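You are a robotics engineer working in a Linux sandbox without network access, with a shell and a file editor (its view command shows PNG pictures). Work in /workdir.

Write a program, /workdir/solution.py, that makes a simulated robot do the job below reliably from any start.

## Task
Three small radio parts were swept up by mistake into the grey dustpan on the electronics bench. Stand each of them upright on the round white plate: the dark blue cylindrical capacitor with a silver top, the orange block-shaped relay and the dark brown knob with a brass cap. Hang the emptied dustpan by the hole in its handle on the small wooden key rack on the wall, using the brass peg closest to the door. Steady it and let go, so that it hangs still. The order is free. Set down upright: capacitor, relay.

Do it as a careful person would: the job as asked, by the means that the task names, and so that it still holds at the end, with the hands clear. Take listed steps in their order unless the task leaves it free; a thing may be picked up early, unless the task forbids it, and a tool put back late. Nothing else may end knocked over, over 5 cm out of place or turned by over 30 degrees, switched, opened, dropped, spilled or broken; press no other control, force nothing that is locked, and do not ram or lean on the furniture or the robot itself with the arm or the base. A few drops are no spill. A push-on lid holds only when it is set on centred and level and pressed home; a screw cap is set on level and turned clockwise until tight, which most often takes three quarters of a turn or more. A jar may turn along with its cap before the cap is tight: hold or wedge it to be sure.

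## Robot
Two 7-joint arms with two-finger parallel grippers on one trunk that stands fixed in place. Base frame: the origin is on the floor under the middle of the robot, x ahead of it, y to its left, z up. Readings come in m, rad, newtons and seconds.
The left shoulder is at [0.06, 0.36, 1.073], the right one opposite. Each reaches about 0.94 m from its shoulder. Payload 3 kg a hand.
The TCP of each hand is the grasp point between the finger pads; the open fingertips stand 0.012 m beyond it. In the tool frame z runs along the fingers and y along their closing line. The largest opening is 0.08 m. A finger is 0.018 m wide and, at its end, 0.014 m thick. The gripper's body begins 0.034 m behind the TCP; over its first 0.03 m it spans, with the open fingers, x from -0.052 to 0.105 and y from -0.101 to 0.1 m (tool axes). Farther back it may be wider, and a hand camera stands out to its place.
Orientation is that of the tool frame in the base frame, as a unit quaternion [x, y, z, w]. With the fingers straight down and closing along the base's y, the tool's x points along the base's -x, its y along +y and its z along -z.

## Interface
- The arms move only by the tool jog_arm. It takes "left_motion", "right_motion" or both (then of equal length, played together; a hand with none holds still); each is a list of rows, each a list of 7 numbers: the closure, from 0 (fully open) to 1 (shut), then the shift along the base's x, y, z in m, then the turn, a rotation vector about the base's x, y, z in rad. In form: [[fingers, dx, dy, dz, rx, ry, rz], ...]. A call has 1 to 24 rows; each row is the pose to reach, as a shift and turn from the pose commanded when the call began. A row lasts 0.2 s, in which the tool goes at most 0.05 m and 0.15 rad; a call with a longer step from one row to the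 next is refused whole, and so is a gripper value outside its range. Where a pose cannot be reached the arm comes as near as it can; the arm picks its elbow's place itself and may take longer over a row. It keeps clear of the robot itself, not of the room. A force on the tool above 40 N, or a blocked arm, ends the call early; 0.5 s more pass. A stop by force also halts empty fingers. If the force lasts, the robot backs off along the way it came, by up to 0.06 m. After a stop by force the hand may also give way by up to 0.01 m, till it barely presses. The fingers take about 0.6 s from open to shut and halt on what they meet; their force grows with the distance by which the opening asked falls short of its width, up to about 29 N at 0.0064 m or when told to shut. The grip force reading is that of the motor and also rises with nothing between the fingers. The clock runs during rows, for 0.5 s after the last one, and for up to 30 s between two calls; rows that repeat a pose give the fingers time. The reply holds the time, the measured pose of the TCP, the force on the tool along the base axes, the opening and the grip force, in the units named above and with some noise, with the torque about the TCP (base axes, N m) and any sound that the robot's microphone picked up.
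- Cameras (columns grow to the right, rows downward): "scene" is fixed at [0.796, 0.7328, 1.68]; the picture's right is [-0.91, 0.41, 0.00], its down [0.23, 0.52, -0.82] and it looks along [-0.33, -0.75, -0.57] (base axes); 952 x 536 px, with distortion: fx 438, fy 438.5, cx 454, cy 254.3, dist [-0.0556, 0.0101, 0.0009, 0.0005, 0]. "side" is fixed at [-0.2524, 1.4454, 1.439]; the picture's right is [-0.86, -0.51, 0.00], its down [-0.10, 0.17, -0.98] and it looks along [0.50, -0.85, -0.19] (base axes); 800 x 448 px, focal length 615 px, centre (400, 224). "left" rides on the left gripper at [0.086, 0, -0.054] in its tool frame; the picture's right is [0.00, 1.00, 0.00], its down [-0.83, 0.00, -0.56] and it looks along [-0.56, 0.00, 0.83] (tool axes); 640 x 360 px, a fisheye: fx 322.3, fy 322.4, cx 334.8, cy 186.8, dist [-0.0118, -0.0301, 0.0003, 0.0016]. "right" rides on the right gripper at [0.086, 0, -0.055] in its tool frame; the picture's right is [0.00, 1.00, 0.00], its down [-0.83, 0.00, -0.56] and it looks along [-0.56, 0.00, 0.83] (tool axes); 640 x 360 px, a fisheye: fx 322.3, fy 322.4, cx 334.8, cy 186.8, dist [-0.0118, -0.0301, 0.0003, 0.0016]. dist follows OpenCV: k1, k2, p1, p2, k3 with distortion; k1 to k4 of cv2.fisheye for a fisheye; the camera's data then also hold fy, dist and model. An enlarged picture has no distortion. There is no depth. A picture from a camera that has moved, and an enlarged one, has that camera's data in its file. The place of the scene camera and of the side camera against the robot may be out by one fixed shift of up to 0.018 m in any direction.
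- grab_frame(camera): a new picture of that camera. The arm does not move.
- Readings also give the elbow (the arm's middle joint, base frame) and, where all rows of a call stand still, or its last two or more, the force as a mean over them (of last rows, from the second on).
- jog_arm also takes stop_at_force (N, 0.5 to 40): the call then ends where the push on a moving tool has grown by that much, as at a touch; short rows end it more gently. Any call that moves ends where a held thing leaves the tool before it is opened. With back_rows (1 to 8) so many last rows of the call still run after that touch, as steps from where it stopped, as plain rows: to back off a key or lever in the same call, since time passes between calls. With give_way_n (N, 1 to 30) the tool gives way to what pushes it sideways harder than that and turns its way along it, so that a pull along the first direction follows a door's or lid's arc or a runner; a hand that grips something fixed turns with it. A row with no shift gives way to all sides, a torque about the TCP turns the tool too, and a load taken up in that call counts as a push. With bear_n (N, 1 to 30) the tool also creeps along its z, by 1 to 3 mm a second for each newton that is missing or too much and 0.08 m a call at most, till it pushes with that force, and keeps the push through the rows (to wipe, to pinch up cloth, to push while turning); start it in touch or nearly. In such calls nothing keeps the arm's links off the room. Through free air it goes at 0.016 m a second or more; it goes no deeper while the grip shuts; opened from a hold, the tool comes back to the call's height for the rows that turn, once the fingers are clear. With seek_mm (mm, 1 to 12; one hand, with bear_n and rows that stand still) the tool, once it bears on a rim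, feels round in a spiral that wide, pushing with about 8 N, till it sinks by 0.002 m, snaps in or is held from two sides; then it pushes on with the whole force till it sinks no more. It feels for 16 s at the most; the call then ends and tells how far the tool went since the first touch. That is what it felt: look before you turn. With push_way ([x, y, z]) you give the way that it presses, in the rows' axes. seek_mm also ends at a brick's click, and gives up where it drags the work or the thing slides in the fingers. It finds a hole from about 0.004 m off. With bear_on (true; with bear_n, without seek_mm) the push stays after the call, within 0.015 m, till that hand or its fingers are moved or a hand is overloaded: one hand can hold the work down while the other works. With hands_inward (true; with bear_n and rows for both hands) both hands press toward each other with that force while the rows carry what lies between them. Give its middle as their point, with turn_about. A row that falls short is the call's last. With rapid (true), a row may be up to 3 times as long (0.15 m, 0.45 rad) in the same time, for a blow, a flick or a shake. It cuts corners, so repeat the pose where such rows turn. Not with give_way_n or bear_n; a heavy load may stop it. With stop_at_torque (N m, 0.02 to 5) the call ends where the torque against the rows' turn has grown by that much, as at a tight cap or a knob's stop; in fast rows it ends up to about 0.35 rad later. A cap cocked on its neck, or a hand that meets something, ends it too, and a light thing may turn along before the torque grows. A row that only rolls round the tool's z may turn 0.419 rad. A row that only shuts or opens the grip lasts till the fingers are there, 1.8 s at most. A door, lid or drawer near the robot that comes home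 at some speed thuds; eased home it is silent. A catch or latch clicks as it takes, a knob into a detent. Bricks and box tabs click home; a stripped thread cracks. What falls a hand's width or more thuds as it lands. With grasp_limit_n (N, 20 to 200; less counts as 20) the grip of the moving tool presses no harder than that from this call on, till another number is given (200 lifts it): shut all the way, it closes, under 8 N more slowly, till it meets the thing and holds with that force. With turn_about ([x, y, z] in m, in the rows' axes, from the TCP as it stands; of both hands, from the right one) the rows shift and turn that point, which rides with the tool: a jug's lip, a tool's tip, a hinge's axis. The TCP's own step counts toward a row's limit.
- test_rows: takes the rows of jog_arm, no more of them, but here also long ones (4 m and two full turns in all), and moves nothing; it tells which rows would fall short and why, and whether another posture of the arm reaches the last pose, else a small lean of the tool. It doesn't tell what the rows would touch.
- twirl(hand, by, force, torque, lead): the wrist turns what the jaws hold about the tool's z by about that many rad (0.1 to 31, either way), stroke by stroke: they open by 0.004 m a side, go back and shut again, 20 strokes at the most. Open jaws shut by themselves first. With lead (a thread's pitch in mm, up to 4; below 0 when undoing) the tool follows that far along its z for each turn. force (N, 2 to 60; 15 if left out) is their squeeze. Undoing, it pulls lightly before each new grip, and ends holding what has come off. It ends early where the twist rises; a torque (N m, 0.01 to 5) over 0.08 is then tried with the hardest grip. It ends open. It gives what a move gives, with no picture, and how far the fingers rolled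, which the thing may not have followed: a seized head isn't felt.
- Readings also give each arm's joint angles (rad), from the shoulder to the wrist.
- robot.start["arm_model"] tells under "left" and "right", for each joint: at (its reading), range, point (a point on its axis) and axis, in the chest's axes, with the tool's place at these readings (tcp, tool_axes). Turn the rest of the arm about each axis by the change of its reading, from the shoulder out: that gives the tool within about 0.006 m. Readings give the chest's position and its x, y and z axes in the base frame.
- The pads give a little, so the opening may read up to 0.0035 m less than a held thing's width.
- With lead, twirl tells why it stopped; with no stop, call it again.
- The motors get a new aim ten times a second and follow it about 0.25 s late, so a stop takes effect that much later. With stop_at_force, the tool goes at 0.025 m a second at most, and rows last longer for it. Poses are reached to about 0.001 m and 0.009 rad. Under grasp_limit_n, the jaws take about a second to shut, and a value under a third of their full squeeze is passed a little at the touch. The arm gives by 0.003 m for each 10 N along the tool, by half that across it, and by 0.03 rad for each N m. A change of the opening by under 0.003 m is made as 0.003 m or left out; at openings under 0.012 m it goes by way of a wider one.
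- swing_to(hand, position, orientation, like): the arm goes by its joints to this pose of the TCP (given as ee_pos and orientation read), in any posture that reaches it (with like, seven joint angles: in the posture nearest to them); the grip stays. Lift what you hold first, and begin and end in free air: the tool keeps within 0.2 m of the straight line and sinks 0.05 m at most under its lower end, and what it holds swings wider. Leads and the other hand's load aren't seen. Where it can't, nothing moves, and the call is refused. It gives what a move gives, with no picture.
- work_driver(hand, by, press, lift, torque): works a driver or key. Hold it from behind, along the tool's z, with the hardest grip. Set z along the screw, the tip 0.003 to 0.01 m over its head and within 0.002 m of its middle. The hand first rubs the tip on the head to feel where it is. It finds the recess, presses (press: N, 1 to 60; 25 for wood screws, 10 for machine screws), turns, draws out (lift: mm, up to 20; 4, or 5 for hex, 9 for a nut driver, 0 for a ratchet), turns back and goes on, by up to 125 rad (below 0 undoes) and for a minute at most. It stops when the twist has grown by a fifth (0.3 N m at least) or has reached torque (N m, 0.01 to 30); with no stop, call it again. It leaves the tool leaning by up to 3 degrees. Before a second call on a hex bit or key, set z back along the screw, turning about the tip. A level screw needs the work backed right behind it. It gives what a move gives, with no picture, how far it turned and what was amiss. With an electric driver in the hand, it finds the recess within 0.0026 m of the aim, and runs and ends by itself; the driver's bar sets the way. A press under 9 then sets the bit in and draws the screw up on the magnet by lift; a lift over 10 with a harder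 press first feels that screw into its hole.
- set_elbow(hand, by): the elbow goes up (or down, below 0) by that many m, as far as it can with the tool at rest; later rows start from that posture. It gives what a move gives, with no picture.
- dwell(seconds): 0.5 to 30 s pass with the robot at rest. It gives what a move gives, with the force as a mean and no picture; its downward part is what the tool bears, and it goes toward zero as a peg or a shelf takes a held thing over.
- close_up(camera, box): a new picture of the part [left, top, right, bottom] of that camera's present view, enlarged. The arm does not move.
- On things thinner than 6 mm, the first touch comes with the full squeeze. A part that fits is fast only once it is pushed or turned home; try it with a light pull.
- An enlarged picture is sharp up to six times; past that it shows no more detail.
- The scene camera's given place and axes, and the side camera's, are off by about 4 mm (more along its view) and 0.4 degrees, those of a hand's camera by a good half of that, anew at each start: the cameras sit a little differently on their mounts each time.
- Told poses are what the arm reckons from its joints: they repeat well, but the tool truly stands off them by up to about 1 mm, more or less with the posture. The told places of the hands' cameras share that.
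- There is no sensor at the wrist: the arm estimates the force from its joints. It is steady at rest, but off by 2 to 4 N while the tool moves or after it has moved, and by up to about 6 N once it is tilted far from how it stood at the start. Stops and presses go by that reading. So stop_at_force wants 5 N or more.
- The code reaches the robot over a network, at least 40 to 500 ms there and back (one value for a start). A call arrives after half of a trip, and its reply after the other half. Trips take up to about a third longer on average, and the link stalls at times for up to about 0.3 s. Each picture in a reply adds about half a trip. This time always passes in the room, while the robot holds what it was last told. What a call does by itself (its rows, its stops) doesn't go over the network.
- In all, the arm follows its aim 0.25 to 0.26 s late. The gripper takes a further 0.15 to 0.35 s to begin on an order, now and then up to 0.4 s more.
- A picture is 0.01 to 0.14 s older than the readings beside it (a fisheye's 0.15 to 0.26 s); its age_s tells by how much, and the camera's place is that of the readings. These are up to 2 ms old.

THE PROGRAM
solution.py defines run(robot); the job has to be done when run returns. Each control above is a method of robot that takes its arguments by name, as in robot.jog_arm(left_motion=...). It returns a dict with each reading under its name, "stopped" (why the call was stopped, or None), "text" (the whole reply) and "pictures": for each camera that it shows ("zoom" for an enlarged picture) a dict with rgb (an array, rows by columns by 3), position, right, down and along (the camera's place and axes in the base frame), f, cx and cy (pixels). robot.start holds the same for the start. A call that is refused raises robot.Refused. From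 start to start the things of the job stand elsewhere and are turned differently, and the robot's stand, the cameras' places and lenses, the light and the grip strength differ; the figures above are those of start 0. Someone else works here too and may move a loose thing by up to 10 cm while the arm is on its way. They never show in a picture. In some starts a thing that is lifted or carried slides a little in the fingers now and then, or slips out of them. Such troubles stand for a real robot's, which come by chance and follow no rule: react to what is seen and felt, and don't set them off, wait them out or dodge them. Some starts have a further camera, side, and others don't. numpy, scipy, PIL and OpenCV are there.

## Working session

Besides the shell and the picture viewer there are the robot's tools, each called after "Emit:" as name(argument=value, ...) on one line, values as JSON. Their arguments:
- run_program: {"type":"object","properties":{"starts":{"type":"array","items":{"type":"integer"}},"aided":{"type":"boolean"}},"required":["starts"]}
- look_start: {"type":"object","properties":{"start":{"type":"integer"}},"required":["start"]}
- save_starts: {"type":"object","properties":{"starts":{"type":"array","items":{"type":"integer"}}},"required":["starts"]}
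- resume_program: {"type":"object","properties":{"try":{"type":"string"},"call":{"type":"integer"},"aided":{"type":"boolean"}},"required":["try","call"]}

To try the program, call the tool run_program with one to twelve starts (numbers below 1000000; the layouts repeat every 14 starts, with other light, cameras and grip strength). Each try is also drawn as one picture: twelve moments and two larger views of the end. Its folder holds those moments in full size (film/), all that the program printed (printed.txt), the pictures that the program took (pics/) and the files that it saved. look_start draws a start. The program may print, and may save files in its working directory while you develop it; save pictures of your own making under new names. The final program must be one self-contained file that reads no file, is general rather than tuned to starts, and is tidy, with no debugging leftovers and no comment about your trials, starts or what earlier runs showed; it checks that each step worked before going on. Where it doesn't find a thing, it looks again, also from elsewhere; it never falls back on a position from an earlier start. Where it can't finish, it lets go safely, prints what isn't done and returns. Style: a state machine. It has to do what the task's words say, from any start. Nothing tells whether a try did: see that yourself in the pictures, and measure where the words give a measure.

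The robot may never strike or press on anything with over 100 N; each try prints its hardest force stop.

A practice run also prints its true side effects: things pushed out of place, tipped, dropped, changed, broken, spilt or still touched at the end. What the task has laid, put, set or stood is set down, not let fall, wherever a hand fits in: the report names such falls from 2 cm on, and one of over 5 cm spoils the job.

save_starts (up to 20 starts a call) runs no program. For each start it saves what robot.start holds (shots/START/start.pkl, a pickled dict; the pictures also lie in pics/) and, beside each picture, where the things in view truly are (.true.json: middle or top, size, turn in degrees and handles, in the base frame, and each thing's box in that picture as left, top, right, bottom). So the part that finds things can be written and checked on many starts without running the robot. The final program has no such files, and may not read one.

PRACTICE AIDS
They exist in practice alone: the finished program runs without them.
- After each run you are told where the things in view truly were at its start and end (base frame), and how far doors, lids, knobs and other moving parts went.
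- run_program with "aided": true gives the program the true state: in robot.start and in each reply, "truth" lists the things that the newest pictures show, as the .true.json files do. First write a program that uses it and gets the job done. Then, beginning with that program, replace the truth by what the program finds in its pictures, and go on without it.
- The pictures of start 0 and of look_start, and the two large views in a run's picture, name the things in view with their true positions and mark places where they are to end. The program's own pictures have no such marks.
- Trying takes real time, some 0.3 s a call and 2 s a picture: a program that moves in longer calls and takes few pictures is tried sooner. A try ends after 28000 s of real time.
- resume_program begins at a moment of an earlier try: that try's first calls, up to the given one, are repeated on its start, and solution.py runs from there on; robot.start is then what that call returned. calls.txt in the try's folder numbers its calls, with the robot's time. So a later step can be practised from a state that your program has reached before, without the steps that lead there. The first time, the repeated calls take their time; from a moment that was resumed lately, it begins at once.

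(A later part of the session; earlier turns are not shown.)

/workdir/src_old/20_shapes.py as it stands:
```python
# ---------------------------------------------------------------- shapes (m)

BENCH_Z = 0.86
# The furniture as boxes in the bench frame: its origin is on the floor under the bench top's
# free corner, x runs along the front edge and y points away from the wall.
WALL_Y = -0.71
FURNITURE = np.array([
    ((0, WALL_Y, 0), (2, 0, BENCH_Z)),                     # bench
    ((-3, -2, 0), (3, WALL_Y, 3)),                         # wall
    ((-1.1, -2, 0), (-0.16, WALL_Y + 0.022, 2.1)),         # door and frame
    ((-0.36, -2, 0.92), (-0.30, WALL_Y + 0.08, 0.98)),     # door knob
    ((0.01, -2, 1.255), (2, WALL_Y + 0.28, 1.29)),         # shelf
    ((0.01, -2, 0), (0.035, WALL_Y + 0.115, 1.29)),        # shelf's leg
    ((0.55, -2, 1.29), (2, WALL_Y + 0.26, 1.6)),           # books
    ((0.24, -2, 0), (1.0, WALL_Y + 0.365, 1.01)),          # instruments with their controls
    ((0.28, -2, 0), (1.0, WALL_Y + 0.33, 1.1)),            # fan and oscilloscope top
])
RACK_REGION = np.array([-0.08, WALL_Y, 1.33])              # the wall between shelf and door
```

```bash
cd /workdir && cat src/10_geom.py src/20_shapes.py src/30_arm.py
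```

```text
"""Stand three radio parts from the dustpan on the plate, then hang the dustpan on the key rack.

The job is a state machine (class Job). Every place comes from the hand cameras; the constants
below are only the shapes of the things and of the furniture.
"""
from collections import Counter, namedtuple
from functools import partial
from itertools import product

import cv2
import numpy as np
from scipy.spatial import ConvexHull
from scipy.spatial.transform import Rotation

HANDS = ("left", "right")
X, Y, Z = np.eye(3)


# ---------------------------------------------------------------- geometry

def unit(v):
    return v / np.linalg.norm(v, axis=-1, keepdims=True)


def turn(axis, degrees):
    return cv2.Rodrigues(unit(np.asarray(axis, float)) * np.radians(degrees))[0]


def rotvec(matrix):
    return Rotation.from_matrix(matrix).as_rotvec()


def heading(v):
    return np.degrees(np.arctan2(v[1], v[0]))


class Pose:
    """A place p and an orientation R. Calling it carries local points into the outer frame."""

    def __init__(self, p=(0, 0, 0), R=np.eye(3)):
        self.p, self.R = np.array(p, float), np.array(R, float)

    def __call__(self, points):
        return np.asarray(points, float) @ self.R.T + self.p

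    def __mul__(self, other):
        return Pose(self(other.p), self.R @ other.R)

    def inverse(self):
        return Pose(-self.p @ self.R, self.R.T)

    def local(self, points):
        return (np.asarray(points, float) - self.p) @ self.R

    def shifted(self, shift):
        return Pose(self.p + shift, self.R)

    def at_height(self, z):
        return Pose((self.p[0], self.p[1], z), self.R)

    def step_to(self, other):
        """The shift and the rotation vector that lead to the other pose."""
        return np.r_[other.p - self.p, rotvec(other.R @ self.R.T)]

    def stepped(self, step):
        return Pose(self.p + step[:3], cv2.Rodrigues(np.array(step[3:], float))[0] @ self.R)


def line(start, goal, shift, angle):
    """Poses from just after start up to goal, at most shift (m) and angle (rad) apart."""
    step = start.step_to(goal)
    count = int(max(np.linalg.norm(step[:3]) / shift, np.linalg.norm(step[3:]) / angle)) + 1
    return [start.stepped(step * i / count) for i in range(1, count + 1)]


def circle(radius, z=0.0, count=24):
    angles = np.arange(count) * 2 * np.pi / count
    return np.c_[radius * np.cos(angles), radius * np.sin(angles), np.full(count, z)]


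def lattice(*axes):
    return np.stack(np.meshgrid(*axes, indexing="ij"), -1).reshape(-1, len(axes))


def fingers_down(yaw, lean=0.0):
    """Tool orientation with the camera looking toward yaw; a lean makes it look more steeply."""
    return turn(Z, yaw) @ turn(Y, 180 + lean)




def block(x, y, z):
    """A box from its ranges: its centre, then its three half edges."""
    low, high = np.sort([x, y, z]).T
    return np.vstack([(low + high) / 2, np.diag(high - low) / 2])


def placed(pose, boxes):
    boxes = np.reshape(boxes, (-1, 4, 3)) @ pose.R.T
    boxes[:, 0] += pose.p
    return boxes


def corners(box):
    return box[0] + lattice((-1, 1), (-1, 1), (-1, 1)) @ box[1:]


def box_gap(these, those):
    """The least distance between two sets of boxes, by their separating axes."""
    a, b = np.broadcast_arrays(these[:, None], those[None])
    crossed = np.cross(unit(a[:, :, 1:, None]), unit(b[:, :, None, 1:])).reshape(*a.shape[:2], 9, 3)
    axes = unit(np.concatenate([a[:, :, 1:], b[:, :, 1:], crossed + 1e-9], axis=2))
    spans = np.concatenate([a[:, :, :1] - b[:, :, :1], a[:, :, 1:], b[:, :, 1:]], axis=2)
    lengths = np.abs(axes @ spans.swapaxes(2, 3))
    return (2 * lengths[..., 0] - lengths.sum(axis=3)).max(axis=2).min()


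def ball_gap(balls, boxes):
    """The least distance between balls (x, y, z, radius) and boxes."""
    local = np.einsum("nmk,mik->nmi", balls[:, None, :3] - boxes[:, 0], unit(boxes[:, 1:]))
    outside = np.maximum(np.abs(local) - np.linalg.norm(boxes[:, 1:], axis=2), 0)
    return (np.linalg.norm(outside, axis=2) - balls[:, 3:]).min()


def mirrored(points):
    return np.vstack([points, np.multiply(points, (1, -1, 1))])


def tilt(axis):
    """The angle (degrees) between a unit vector and straight up."""
    return np.degrees(np.arccos(np.clip(axis[2], -1, 1)))


# ---------------------------------------------------------------- shapes (m)

# The bench frame has its origin on the floor under the free corner of the bench top;
# x runs along the front edge and y points away from the wall.
BENCH_Z, BENCH_THICKNESS, WALL_Y = 0.86, 0.03, -0.71
FURNITURE = np.array([
    block((0, 2), (WALL_Y, 0), (0, BENCH_Z)),                   # bench
    block((-3, 3), (-2, WALL_Y), (0, 3)),                       # wall
    block((-1.1, -0.15), (-2, WALL_Y + 0.022), (0, 2.1)),       # door and frame
    block((-0.35, -0.29), (-2, WALL_Y + 0.08), (0.92, 0.98)),   # door knob
    block((0.02, 2), (-2, WALL_Y + 0.28), (1.255, 1.29)),       # shelf
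    block((0.02, 0.045), (-2, WALL_Y + 0.115), (0, 1.29)),      # shelf's leg
    block((0.56, 2), (-2, WALL_Y + 0.26), (1.29, 1.6)),         # books
    block((0.25, 1), (-2, WALL_Y + 0.365), (0, 1.01)),          # instruments with their controls
    block((0.29, 1), (-2, WALL_Y + 0.33), (0, 1.1)),            # fan and oscilloscope top
])

# The plate's frame lies in the middle of its rim.
PLATE_RADIUS, WELL_RADIUS, PLATE_RIM_Z, PLATE_WELL_Z = 0.1, 0.068, 0.88, 0.866
PLATE_BOXES = np.vstack([placed(Pose(R=turn(Z, yaw)), [
    block((WELL_RADIUS, PLATE_RADIUS), (-0.027, 0.027), (-0.02, 0)),
    block((0, WELL_RADIUS), (-0.02, 0.02), (-0.02, PLATE_WELL_Z - PLATE_RIM_Z))]) for yaw in range(0, 360, 30)])

PAN_LENGTH, PAN_HALF, PAN_HEIGHT, PAN_FLOOR, LIP_X, HANDLE_TIP_X = 0.214, 0.1225, 0.05, 0.0035, 0.171, -0.128
PAN_SOLIDS = [mirrored([(0, PAN_HALF, 0), (0, PAN_HALF, PAN_HEIGHT), (0.05, PAN_HALF, PAN_HEIGHT), (PAN_LENGTH, PAN_HALF, 0)]),
    mirrored([(0.01,0.012,0.043),(0.01,0.001,0.056),(-0.06,0.011,0.049),(-0.12,0.0099,0.0545),(-0.1225,0.0085,0.0545),(-0.128,0.0015,0.0545),(-0.12,0.005,0.0625),(-0.12,0.005,0.0465),(0,0.001,0.03)])]
PAN_BOXES = np.vstack([
    [block((0, PAN_LENGTH), (-PAN_HALF, PAN_HALF), (0, PAN_FLOOR)),
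     block((0, 0.016), (-PAN_HALF, PAN_HALF), (0, PAN_HEIGHT)),
     block((-0.03, 0.012), (-0.012, 0.012), (0.03, 0.058)),
     block((HANDLE_TIP_X, -0.03), (-0.012, 0.012), (0.033, 0.064))],
    *(placed(Pose((0, y, 0)), block((0, 0.05), (-0.002, 0.002), (0, PAN_HEIGHT))) for y in (-0.121, 0.121)),
    *(placed(Pose((0.05, y, PAN_HEIGHT), turn(Y, 16)), block((0, 0.16), (-0.002, 0.002), (-0.006, 0)))
      for y in (-0.121, 0.121))])

# Edges on the side of an open finger that faces the camera, in the tool frame.
FINGER_EDGES = [[(0.011, 0.0474, 0.0085), (0.011, 0.0474, -0.006), (0.011, 0.0378, -0.0152)],
                [(0.011, 0.04, 0.0085), (0.011, 0.0524, 0.0085), (0.011, 0.0524, -0.0058), (0.011, 0.0645, -0.0215)]]
# ---------------------------------------------------------------- arm model

HAND_BOXES = np.array([
    block((-0.021, 0.021), (-0.101, 0.101), (-0.05, -0.034)),    # body
    block((-0.032, 0.032), (-0.104, 0.104), (-0.105, -0.05)),
    block((-0.053, -0.03), (-0.045, 0.045), (-0.085, -0.048)),   # box on its back
    block((0.075, 0.107), (-0.016, 0.016), (-0.085, -0.052)),    # camera
    block((0.03, 0.1), (-0.025, 0.025), (-0.125, -0.075)),       # camera's bracket
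])


def finger_boxes(opening):
    inner = opening / 2
    return np.array([block((-half, half), (side * inner, side * (inner + thickness)), heights)
                     for half, thickness, heights in ((0.009, 0.015, (-0.01, 0.012)), (0.011, 0.026, (-0.034, -0.01)))
                     for side in (1, -1)])


class Arm:
    """Kinematics of one arm in the base frame."""

    def __init__(self, model, chest):
        self.home = np.array(model["at"])
        self.low, self.high = np.array(model["range"]).T
        self.points = chest(model["point"])
        self.axes = unit(np.array(model["axis"]) @ chest.R.T)
        self.cross = np.array([np.cross(np.eye(3), axis) for axis in self.axes])
        axes = Rotation.from_matrix(np.array(model["tool_axes"]).T).as_matrix()
        self.tool = chest * Pose(model["tcp"], axes)

    def forward(self, q):
        """The tool's pose, and a point on each joint's axis with that axis."""
        by = (q - self.home)[:, None, None]
        turns = np.eye(3) + np.sin(by) * self.cross + (1 - np.cos(by)) * self.cross @ self.cross
        R, shift = np.eye(3), np.zeros(3)
        points, axes = np.empty((7, 3)), np.empty((7, 3))
        for i in range(7):
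            points[i], axes[i] = R @ self.points[i] + shift, R @ self.axes[i]
            R = R @ turns[i]
            shift = points[i] - R @ self.points[i]
        return Pose(shift, R) * self.tool, points, axes

    def solve(self, goal, q, rounds=12):
        """The joint angles near q that reach the goal, or None."""
        for _ in range(rounds):
            tool, points, axes = self.forward(q)
            error = tool.step_to(goal)
            if np.abs(error).max() < 5e-4:
                return q
            jacobian = np.vstack([np.cross(axes, tool.p - points).T, axes.T])
            step = jacobian.T @ np.linalg.solve(jacobian @ jacobian.T + 1e-4 * np.eye(6), error)
            q = np.clip(q + step / max(1, np.abs(step).max() / 0.4), self.low + 0.03, self.high - 0.03)
        return None

    def slack(self, q):
        """How far (rad) the posture is from a joint's end or from a stretched elbow."""
        return min((q - self.low).min(), (self.high - q).min(), q[3] - 0.55)

    def balls(self, q):
        """Balls (x, y, z, radius) that cover the arm as far as the hand."""
        tool, points, axes = self.forward(q)
        shoulder, upper, elbow, wrist = points[[1, 2, 3, 5]]
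        forearm = wrist + axes[4] * ((elbow - wrist) @ axes[4])
        centres = np.vstack([np.linspace(shoulder, upper, 4), np.linspace(forearm, wrist, 6),
                             elbow + np.outer((-0.045, 0.045), axes[3]),
                             wrist + np.outer((-0.05, 0.05), axes[5]),
                             tool([(0, 0, -0.125), (0, 0, -0.18), (0, 0, -0.235), (0.045, 0, -0.125)])])
        return np.c_[centres, [0.075] * 4 + [0.065] * 8 + [0.06] * 2 + [0.052] * 3 + [0.04]]
```

```bash
cd /workdir && cat src/50_vision.py src/60_find.py
```

```text
# ---------------------------------------------------------------- pictures

class View:
    """One picture of a hand camera, with its colours as logarithms."""

    def __init__(self, picture, cast=0):
        axes = np.array([picture["right"], picture["down"], picture["along"]]).T
        self.eye = Pose(picture["position"], Rotation.from_matrix(axes).as_matrix())
        self.focal = np.array([picture["f"], picture.get("fy", picture["f"])])
        self.centre = np.array([picture["cx"], picture["cy"]])
        self.lens = picture["dist"] if picture.get("model") == "fisheye" else None
        rgb = np.asarray(picture["rgb"], np.float32)
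        rgb = cv2.GaussianBlur(rgb, None, 1.3 if self.lens is None else 0.7)
        self.tone = (np.log(rgb + 4) - cast).astype(np.float32)
        self.light = self.tone.mean(axis=2)
        self.red, self.yellow = (self.tone[..., i] - self.tone[..., i + 1] for i in (0, 1))
        self.hidden = np.zeros(self.light.shape, np.uint8)
        self.images = {}

    def hide(self, boxes):
        """Leave out what the boxes cover."""
        for box in boxes:
            hull = cv2.convexHull(np.int32(self.pixels(corners(box))))
            cv2.fillConvexPoly(self.hidden, hull, 1)
            cv2.polylines(self.hidden, [hull], True, 1, int(self.focal[0] / 25))

    def image(self, cue):
        """The image that a cue, a function of the view, makes of this view."""
        if cue not in self.images:
            self.images[cue] = cue(self).astype(np.float32)
            self.images[cue][self.hidden > 0] = np.nan
        return self.images[cue]

    def pixels(self, points):
        local = self.eye.local(points)
        off_axis = np.linalg.norm(local[..., :2], axis=-1, keepdims=True) + 1e-9
        angle = np.minimum(np.arctan2(off_axis, local[..., 2:]), 1.4)
        if self.lens is None:
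            radius = np.tan(angle)
        else:
            radius = np.where(angle < 1.1, angle * np.polyval([*self.lens[::-1], 1], angle ** 2), 5)
        return local[..., :2] * radius / off_axis * self.focal + self.centre

    def read(self, cue, points):
        """A cue's values at a grid of points in the room; NaN where they aren't in view."""
        where = self.pixels(points).astype(np.float32)
        return cv2.remap(self.image(cue), where, None, cv2.INTER_LINEAR, borderValue=[np.nan] * 4)


def ramp(values, zero, one):
    return np.clip((values - zero) / (one - zero), 0, 1)


def share(mask):
    return mask / mask.sum()


def within(x, y, x0, x1, y0, y1, grow=0.0):
    return (x > x0 - grow) & (x < x1 + grow) & (y > y0 - grow) & (y < y1 + grow)


def plane_grid(half, cell):
    ticks = np.arange(-round(half / cell), round(half / cell) + 1) * cell
    return lattice(ticks, ticks, [0.0]).reshape(len(ticks), len(ticks), 3)


def search(views, frame, half, cell, stencil, radius, yaws=(0,)):
    """Slide a stencil of weights for some cues over a square in the frame's xy plane.

    Returns the best pose for each yaw, the best of them first."""
    grid, seen, found = plane_grid(half, cell), {}, []
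    for yaw in yaws:
        x, y, _ = np.moveaxis(plane_grid(radius, cell) @ turn(Z, yaw), 2, 0)
        scores = 0
        for cue, weights in stencil(x, y).items():
            if cue not in seen:
                seen[cue] = np.nan_to_num(np.fmin.reduce([view.read(cue, frame(grid)) for view in views]))
            scores += cv2.filter2D(seen[cue], -1, weights, borderType=cv2.BORDER_CONSTANT)
        found.append((scores.max(), frame * Pose(grid.reshape(-1, 3)[scores.argmax()], turn(Z, yaw))))
    return [pose for _, pose in sorted(found, key=lambda entry: -entry[0])]


def along(corners, spacing):
    """Evenly spaced points on a polyline, and its direction at each."""
    sides = np.diff(corners, axis=0)
    ends = np.r_[0, np.cumsum(np.linalg.norm(sides, axis=1))]
    at = np.arange(spacing / 2, ends[-1], spacing)
    side = np.searchsorted(ends, at) - 1
    ways = unit(sides[side])
    return np.asarray(corners)[side] + ways * (at - ends[side])[:, None], ways


def silhouette(solids, spacing):
    """The outline of some convex solids, as a function of the eye's place in their frame."""
    middle = np.vstack(solids).mean(axis=0)

    def outline(eye):
        ahead = unit(middle - eye)
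        right = unit(np.cross(ahead, np.eye(3)[np.abs(ahead).argmin()]))
        screen = np.c_[right, np.cross(right, ahead)]

        def flat(points):
            return (points - eye) @ screen / ((points - eye) @ ahead)[:, None]

        hulls, pieces = [ConvexHull(flat(solid)) for solid in solids], []
        for solid, hull in zip(solids, hulls):
            points, ways = along(solid[np.r_[hull.vertices, hull.vertices[0]]], spacing)
            free = np.ones(len(points), bool)
            for other in hulls:
                if other is not hull:
                    free &= (flat(points) @ other.equations[:, :2].T + other.equations[:, 2]).max(axis=1) > 0
            pieces.append(np.c_[points, ways][free])
        return np.hsplit(np.vstack(pieces), 2)

    return outline


def nearest_edges(view, cue, outline, pose, reach):
    """For points on an outline: their normals, and the distance and contrast of an edge within reach.

    A cue with one channel has to fall from the inside outward; in colour any change counts."""
    points, ways = outline(pose.local(view.eye.p))
    points = pose(points)
    normals = unit(np.cross(ways @ pose.R.T, view.eye.p - points))
    offsets = np.linspace(-reach, reach, 25)
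    pixel = np.linalg.norm(view.eye.p - points, axis=1, keepdims=True) / view.focal[0]
    span = np.maximum(reach / 8, (2.5 if view.lens is None else 1.3) * pixel)
    inner, outer = (view.read(cue, points[:, None] + normals[:, None] * (offsets + side)[..., None])
                    for side in (-span, span))
    fall = np.nan_to_num(inner - outer)
    if fall.ndim == 3:
        fall = np.linalg.norm(fall, axis=2)
    peak = (fall * (1 - 0.5 * (offsets / reach) ** 2)).argmax(axis=1)
    return points, normals, offsets[peak], fall[np.arange(len(peak)), peak]


def fit(views, cue, outline, pose, moves, reaches, contrast):
    """Draw an outline onto the edges that the views show.

    moves holds the steps (shift, rotation vector) by which the pose may change. Returns the
    pose and its support: the share of the outline that lies on an edge of that contrast."""
    for reach in reaches:
        edges = [nearest_edges(view, cue, outline, pose, reach) for view in views]
        points, normals, offsets, fall = map(np.concatenate, zip(*edges))
        strength = ramp(fall, contrast / 3, contrast)
        slopes = np.c_[normals, np.cross(points - pose.p, normals)] @ moves.T
        damping = 0.002 * slopes.T @ slopes + 1e-9 * np.eye(len(moves))
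        misses = offsets
        for scale in (1, 0.5, 0.3, 0.2, 0.2):
            weighted = slopes.T * strength / (1 + (misses / (scale * reach)) ** 2) ** 2
            amounts = np.linalg.solve(weighted @ slopes + damping, weighted @ offsets)
            misses = offsets - slopes @ amounts
        pose = pose.stepped(amounts @ moves)
    return pose, np.mean(strength * ramp(np.abs(misses), 0.6 * reach, 0.15 * reach))


def best_fit(views, cue, outline, guesses, moves, reaches, contrast):
    return max((fit(views, cue, outline, guess, moves, reaches, contrast) for guess in guesses),
               key=lambda found: found[1])


SLIDE, SLIDE_AND_TURN = np.eye(6)[:2], np.eye(6)[[0, 1, 5]]


def tone(view):
    return view.tone


def light(view):
    return view.light - np.percentile(view.light, 70)


def wood(view):
    return ramp(view.red + view.yellow, 0.08, 0.36) * ramp(view.yellow, 0.05, 0.14)


def pale_wood(view):
    return view.image(wood) * ramp(view.yellow - view.red, -0.08, 0)


def grey(view):
    return 0.5 - view.image(wood)


def white(view):
    return view.image(light) + view.image(grey)


def grey_shade(view):
    return (1 - view.image(wood)) * np.clip(view.light - np.median(view.light), -0.4, 0.4)


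# ---------------------------------------------------------------- finding things

def colour_cast(picture):
    """The tint of the picture's bright grey things."""
    view = View(picture)
    bright = view.tone[view.light > np.percentile(view.light, 65)]
    warmth = bright[:, 0] - bright[:, 2]
    neutral = bright[warmth <= np.percentile(warmth, 40)]
    return np.median(neutral - neutral.mean(axis=1, keepdims=True), axis=0)


def mount_offset(view, tool):
    """How far the camera sits off its given place (tool axes), told by the open fingers."""
    edges = np.concatenate([along(np.multiply(edge, (1, side, 1)), 0.001)
                            for edge in FINGER_EDGES for side in (1, -1)], axis=1)
    across = np.arange(-3, 4) * 0.002
    guesses = [tool.shifted(view.eye.R @ shift) for shift in lattice(across, across, (-0.005, 0, 0.005))]
    pose, support = best_fit([view], tone, lambda eye: edges, guesses, np.eye(6)[:3], (0.002, 0.0015, 0.001), 0.25)
    return (tool.p - pose.p) @ tool.R, support


def find_bench(views):
    """The bench frame, from the two edges of the wooden top that meet at its free corner."""
    def stencil(x, y):
        top = within(x, y, 0, 0.8, -0.5, 0)
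        rim = top & ((x < 0.04) | (y > -0.04))
        beside = within(x, y, -0.05, 0.8, -0.5, 0.05) & ~top
        return {pale_wood: share(rim) - share(beside) - share(within(x, y, -0.3, 0, -0.4, 0))}

    def outline(eye):
        heights = BENCH_Z - BENCH_THICKNESS * np.array([eye[1] > 0, eye[0] < 0])
        front = along(np.array([(0.7, 0, 0), (0, 0, 0)]) + heights[0] * Z, 0.01)
        end = along(np.array([(0, 0, 0), (0, -0.5, 0)]) + heights[1] * Z, 0.01)
        return np.concatenate([front, end], axis=1)

    guesses = search(views, Pose((0.4, 0, BENCH_Z)), 1.1, 0.0125, stencil, 0.82, range(0, 360, 4))
    guesses = [pose.at_height(0) for pose in guesses[:12]]
    return max((best_fit([view], pale_wood, outline, guesses, SLIDE_AND_TURN, (0.04, 0.03, 0.02, 0.01), 0.3)
                for view in views), key=lambda found: found[1])


def find_plate(view, bench):
    def stencil(x, y):
        radius = np.hypot(x, y)
        return {white: share(radius < PLATE_RADIUS - 0.005) - share(abs(radius - PLATE_RADIUS - 0.012) < 0.008)}

    guesses = search([view], bench * Pose((0.15, -0.35, PLATE_RIM_Z)), 0.4, 0.005, stencil, 0.125)
    outline = silhouette([circle(PLATE_RADIUS, count=72)], 0.008)
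    return best_fit([view], white, outline, guesses, SLIDE, (0.015, 0.008, 0.006), 0.4)


def find_pan(view, bench):
    def stencil(x, y):
        tray, lip = (within(x, y, x0, x1, -PAN_HALF, PAN_HALF) for x0, x1 in ((0, LIP_X), (LIP_X, PAN_LENGTH)))
        whole = tray | lip | within(x, y, HANDLE_TIP_X, 0, -0.02, 0.02)
        around = within(x, y, 0, PAN_LENGTH, -PAN_HALF, PAN_HALF, 0.035) & ~whole
        return {grey: share(whole) - share(around), grey_shade: share(tray & (x > 0.1)) - share(lip)}

    frame = bench * Pose((0.15, -0.25, BENCH_Z + 0.01))
    guesses = search([view], frame, 0.45, 0.0075, stencil, 0.3, range(0, 360, 5))
    guesses = [pose.at_height(BENCH_Z) for pose in guesses[:4]]
    outline = silhouette(PAN_SOLIDS, 0.006)
    return best_fit([view], grey, outline, guesses, SLIDE_AND_TURN, (0.03, 0.02, 0.012, 0.008, 0.006), 0.4)
```

```bash
cd /workdir && cat src/65_parts.py src/70_rig.py
```

```text
def blue(view):
    return ramp(view.red + view.yellow, -0.08, -0.25)


def orange(view):
    return ramp(view.red, 0.33, 0.42) * ramp(view.yellow, 0.35, 0.5)


def brass(view):
    return ramp(view.yellow - view.red, 0.25, 0.4) * ramp(view.red, 0.4, 0.3)


def rusty(view):
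    return ramp(view.red, 0.08, 0.18) * ramp(view.red - view.yellow, -0.07, 0.02) * ramp(view.red, 0.7, 0.6)


def brown(view):
    return np.maximum(rusty(view) * ramp(light(view), -0.2, -0.5) * (1 - orange(view)), brass(view))


def warm(view):
    return np.maximum.reduce([rusty(view), orange(view), brass(view)])


# A part's frame lies in its middle, with z up when it stands upright. Its colour tells it from
# the other parts, its body from the ground; rests are the ways in which it can lie.
class Kind:
    def __init__(self, name, colour, body, solids, rests):
        self.name, self.colour, self.body, self.solids, self.rests = name, colour, body, solids, rests
        self.points = np.vstack(solids)
        self.box = block(*zip(self.points.min(axis=0), self.points.max(axis=0)))


CAPACITOR = Kind("capacitor", blue, blue,
                 [np.r_[circle(0.0095, -0.0125), circle(0.0095, 0.0115), circle(0.0082, 0.013)]],
                 [turn(X, 0), turn(X, 90), turn(X, 180)])
RELAY = Kind("relay", orange, warm,
             [lattice((-0.0139, 0.0139), (-0.0099, 0.0099), (-0.0109, 0.0109))],
             [turn(X, 0), turn(X, 90), turn(Y, 90), turn(X, 180)])
KNOB = Kind("knob", brown, warm,
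            [np.r_[circle(0.0128, -0.008), circle(0.0128, -0.006)], np.r_[circle(0.008, -0.006), circle(0.008, 0.0075)]],
            [turn(X, 0), turn(X, 110), turn(X, 180)])


def spot_part(kind, views, frame, half, allowed=lambda points: 1):
    """The place on a level plane where the views show a spot of the part's colour, or None."""
    grid = frame(plane_grid(half, 0.002))
    seen = np.array([view.read(kind.colour, grid) for view in views])
    colour = (np.nansum(seen, axis=0) / np.maximum(np.isfinite(seen).sum(axis=0), 1)).astype(np.float32)
    scores = (cv2.GaussianBlur(colour, None, 4) - 1.5 * cv2.GaussianBlur(colour, None, 12)) * allowed(grid)
    log('   spot', kind.name, grid.reshape(-1, 3)[scores.argmax()], round(scores.max(), 2))  #DBG
    return grid.reshape(-1, 3)[scores.argmax()] if scores.max() > 0.04 else None


def end_face(kind, view, pose, end):
    """Whether the top (end 1) or bottom (-1) face bears the top's mark: -1 to 1, 0 if unseen."""
    facing = ramp(end * pose.R[:, 2] @ unit(view.eye.p - pose.p), 0.2, 0.45)
    size = (0.01, 0.0045, 0) if kind is RELAY else (0.004, 0.004, 0)
    patch = pose(plane_grid(1, 0.05) * size + end * kind.solids[-1][:, 2].max() * Z)
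    shade = view.read(light, patch)
    if kind is KNOB or np.isnan(shade).any():
        return 0.0
    if kind is RELAY:
        strokes = cv2.morphologyEx(shade, cv2.MORPH_CLOSE, np.ones((13, 25))) - shade > 0.15
        printed = ramp(strokes.mean(), 0.03, 0.12)
        return facing * (printed - (1 - printed) * view.read(orange, patch).mean())
    across = Pose(pose.p, view.eye.R)(plane_grid(0.012, 0.001))
    sleeve = view.read(tone, across)[view.read(blue, across) > 0.5]
    brighter = np.median(view.read(tone, patch)[..., 0]) - np.median(sleeve[:, 0]) if len(sleeve) else 0
    silver = ramp(brighter, 0.15, 0.45) * (1 - view.read(blue, patch).mean())
    glare = ramp(np.median(shade), 0.2, 0.4)
    return facing * (1 - glare) * (2 * silver - 1)


def refit_part(kind, views, pose):
    outline = silhouette(kind.solids, 0.0015)
    moves = SLIDE if kind is not RELAY and abs(pose.R[2, 2]) > 0.99 else SLIDE_AND_TURN
    pose = fit(views, kind.body, outline, pose, moves, (0.01, 0.006), 0.5)[0]
    level, support = fit(views, tone, outline, pose, moves, (0.004, 0.0025, 0.002), 0.25)
    leaning, better = fit(views, tone, outline, level, np.eye(6)[[0, 1, 3, 4]], (0.0025, 0.002, 0.002), 0.25)
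    better -= np.linalg.norm(level.step_to(leaning)[3:]) * 1.5
    return (leaning, better) if better > support else (level, support)


def read_part(kind, views, place, floor):
    """The likeliest pose of a part that rests near the place, its support and its lead over others."""
    found = []
    for rest in kind.rests:
        middle = (*place[:2], floor - (kind.points @ rest[2]).min())
        span = 360 if abs(rest[2, 2]) < 0.99 else 180 if kind is RELAY else 1
        for yaw in range(0, span, 30):
            pose, support = refit_part(kind, views, Pose(middle, turn(Z, yaw) @ rest))
            marks = sum(end_face(kind, view, pose, 1) - max(0, end_face(kind, view, pose, -1)) for view in views)
            found.append((support + 0.4 * np.clip(marks, -1, 1), support, pose))
    score, support, pose = max(found, key=lambda entry: entry[0])
    rival = max(entry[0] for entry in found if entry[2].R[:, 2] @ pose.R[:, 2] < 0.8)
    return pose, support, score - rival


# ---------------------------------------------------------------- the robot

class Trouble(Exception):
    """A step didn't work; the state machine decides what follows."""


Way = namedtuple("Way", "option path posture")
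Grip = namedtuple("Grip", "pose opening gap lean")
NO_BOXES = np.zeros((0, 4, 3))


class Hand:
    """One arm with its gripper and camera. Its ways are checked against the rig's obstacles."""

    OPENING = 0.08

    def __init__(self, rig, name):
        self.rig, self.name = rig, name
        start = rig.robot.start
        self.arm = Arm(start["arm_model"][name], Pose(start["chest position"], np.array(start["chest axes"]).T))
        self.closure = 0.0
        self.load = NO_BOXES
        self.cast, self.offset, self.offset_support = colour_cast(start["pictures"][name]), np.zeros(3), 0.6
        self.calibrate(start["pictures"][name])
        self.finder = self.view(start["pictures"][name])
        self.finder.eye = self.pose.inverse() * self.finder.eye

    def reading(self, what):
        return np.array(self.rig.reading[f"{self.name}_{what}"])

    @property
    def pose(self):
        return Pose(self.reading("ee_pos"), Rotation.from_quat(self.reading("orientation")).as_matrix())

    @property
    def joints(self):
        return self.reading("joint angles")

    @property
    def width(self):
        return float(self.reading("gripper_width"))

    @property
    def other(self):
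        return self.rig.left if self is self.rig.right else self.rig.right

    def calibrate(self, picture):
        offset, support = mount_offset(View(picture), self.pose)
        log('calibrate', self.name, offset * 1e3, round(support, 2))  #DBG
        if support > self.offset_support:
            self.offset, self.offset_support = offset, support

    def view(self, picture):
        view = View(picture, self.cast)
        view.eye = view.eye.shifted(self.pose.R @ self.offset)
        view.hide(placed(self.pose, finger_boxes(self.width)))
        keep(self, picture)  #DBG
        return view

    def look(self):
        picture = self.rig.robot.grab_frame(camera=self.name)["pictures"][self.name]
        if self.offset_support < 0.75 and self.closure == 0:
            self.calibrate(picture)
        return self.view(picture)

    def zoom(self, point, radius):
        """An enlarged view of what lies within the radius (m) of the point."""
        point, size = self.pose.local(point), np.array(self.finder.light.shape[::-1])
        half = np.clip(self.finder.focal[0] * radius / np.linalg.norm(point - self.finder.eye.p), 40, size[1] / 2 - 1)
        middle = np.clip(self.finder.pixels(point), half, size - half)
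        box = [int(edge) for edge in (*(middle - half), *(middle + half))]
        return self.view(self.rig.robot.close_up(camera=self.name, box=box)["pictures"]["zoom"])

    def aimed(self, point, distance, orientation):
        """The tool's pose from which the camera looks straight at the point."""
        return Pose(point - orientation @ self.finder.eye(distance * Z), orientation)

    def jog(self, steps, **options):
        rows = [[self.closure, *map(float, step)] for step in steps]
        self.rig.reading = self.rig.robot.jog_arm(**{self.name + "_motion": rows}, **options)
        return self.rig.reading["stopped"]

    def fingers(self, opening):
        closure = float(np.clip(1 - opening / self.OPENING, 0, 1))
        if closure != self.closure:
            self.closure = closure
            self.jog(np.zeros((5, 6)))

    def move(self, *goals, pace=1.0):
        """Go through the poses on straight lines, easing in and out."""
        path = [self.pose]
        for goal in goals:
            path += line(path[-1], goal, 0.0044 * pace, 0.013 * pace)
        for piece in np.array_split(np.arange(1, len(path)), (len(path) - 2) // 140 + 1):
            rows = int(np.ceil(len(piece) * np.pi / 20))
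            eased = (1 - np.cos(np.arange(1, rows + 1) * np.pi / rows)) / 2
            start = piece[0] - 1
            steps = [path[start].step_to(path[start + round(part * len(piece))]) for part in eased]
            stopped = self.jog(steps + steps[-1:])
            if stopped:
                raise Trouble(f"the {self.name} hand was stopped: {stopped}")
        miss = self.pose.step_to(goals[-1])
        if np.linalg.norm(miss[:3]) > 0.008 or np.linalg.norm(miss[3:]) > 0.08:
            raise Trouble(f"the {self.name} hand fell short of its goal")

    def creep(self, shift, row, force):
        """Go slowly along the shift until something pushes back. Returns why it stopped, or None."""
        rows = int(np.ceil(np.linalg.norm(shift) / row))
        for piece in np.array_split(np.arange(rows), (rows - 1) // 24 + 1):
            steps = np.outer(np.arange(1, len(piece) + 1) / rows, np.r_[shift, 0, 0, 0])
            stopped = self.jog(steps, stop_at_force=force)
            if stopped:
                return stopped
        return None

    def gap(self, pose, opening, ignore=None):
        """How far the hand at that pose stays from all obstacles but the one to ignore."""
        return box_gap(placed(pose, np.vstack([HAND_BOXES, finger_boxes(opening)])), self.rig.boxes(ignore))

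    def clearance(self, q, links_only=False):
        """How far the arm, with its hand and load, stays from the obstacles and the other arm."""
        other = self.other
        boxes = np.vstack([self.rig.boxes(), placed(other.pose, HAND_BOXES)])
        mine, theirs = self.arm.balls(q), other.arm.balls(other.joints)
        apart = np.linalg.norm(mine[:, None, :3] - theirs[:, :3], axis=2) - mine[:, 3:] - theirs[:, 3]
        links = min(ball_gap(mine, boxes), apart.min() - 0.02)
        if links_only:
            return links
        hand = placed(self.arm.forward(q)[0], np.vstack([HAND_BOXES, finger_boxes(self.width), self.load]))
        return min(links, box_gap(hand, boxes), ball_gap(np.vstack([theirs, mine[:5]]), hand))

    def trace(self, q, poses, room, links_only=False):
        """The posture after straight lines through the poses; None if they leave less room than that."""
        postures, here = [], self.arm.forward(q)[0]
        for goal in poses:
            for pose in line(here, goal, 0.025, 0.12):
                q = self.arm.solve(pose, q)
                if q is None:
                    return None
                postures.append(q)
            here = goal
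        free = all(self.clearance(posture, links_only) >= room for posture in postures[::-1])
        return q if free and self.arm.slack(q) > 0.05 else None

    def ways(self, goal, count):
        """Paths to the goal: the straight one, two arches, then random detours."""
        start, random = self.pose, self.rig.random
        yield [goal]
        for top in max(start.p[2], goal.p[2]) + np.array([0, 0.06]):
            yield [start.at_height(top), goal.at_height(top), goal]
        for attempt in range(count):
            shift, turning = np.split(start.step_to(goal), 2)
            if attempt % 2 and np.linalg.norm(turning) > 1.6:
                turning = (turning - 2 * np.pi * unit(turning)) / 2
            else:
                turning = turning * random.uniform(0, 1)
            shift = shift * random.uniform(0.2, 0.8) + random.normal(0, 0.04 + 0.1 * attempt / count, 3)
            yield [start.stepped(np.r_[shift, turning]), goal]

    def way_to(self, options, room=0.012, detours=4):
        """Each option is a list of poses. Returns a way to the first pose of the first option that
        can be reached and followed to its end, or None."""
        room = min(room, self.clearance(self.joints) - 0.002)
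        for index, (goal, *further) in enumerate(options):
            if self.gap(goal, self.width) < room:
                continue
            for path in self.ways(goal, detours):
                q = self.trace(self.joints, path, room)
                if q is not None and self.trace(q, further, 0.008, links_only=True) is not None:
                    log('   way', self.name, index, len(options), detours, len(path), round(room, 3), q)  #DBG
                    return Way(index, path, q)
        return None

    def travel(self, options, room=0.012, pace=1.0):
        """Take the way to one of the options and return that option's index."""
        way = self.way_to(options, room) or self.way_to(options, room * 0.6, 200 // max(len(options), 3))
        if not way:
            raise Trouble(f"the {self.name} hand has no free way")
        self.move(*way.path, pace=pace)
        return way.option


class Rig:
    """The robot with its newest reading, and the boxes that its arms keep clear of."""

    def __init__(self, robot):
        self.robot, self.reading = robot, robot.start
        self.random = np.random.default_rng(0)
        self.obstacles = {}
        self.left, self.right = Hand(self, "left"), Hand(self, "right")

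    def boxes(self, ignore=None):
        return np.vstack([boxes for name, boxes in self.obstacles.items() if name != ignore])

    def wait(self, seconds):
        self.reading = self.robot.dwell(seconds=seconds)
```

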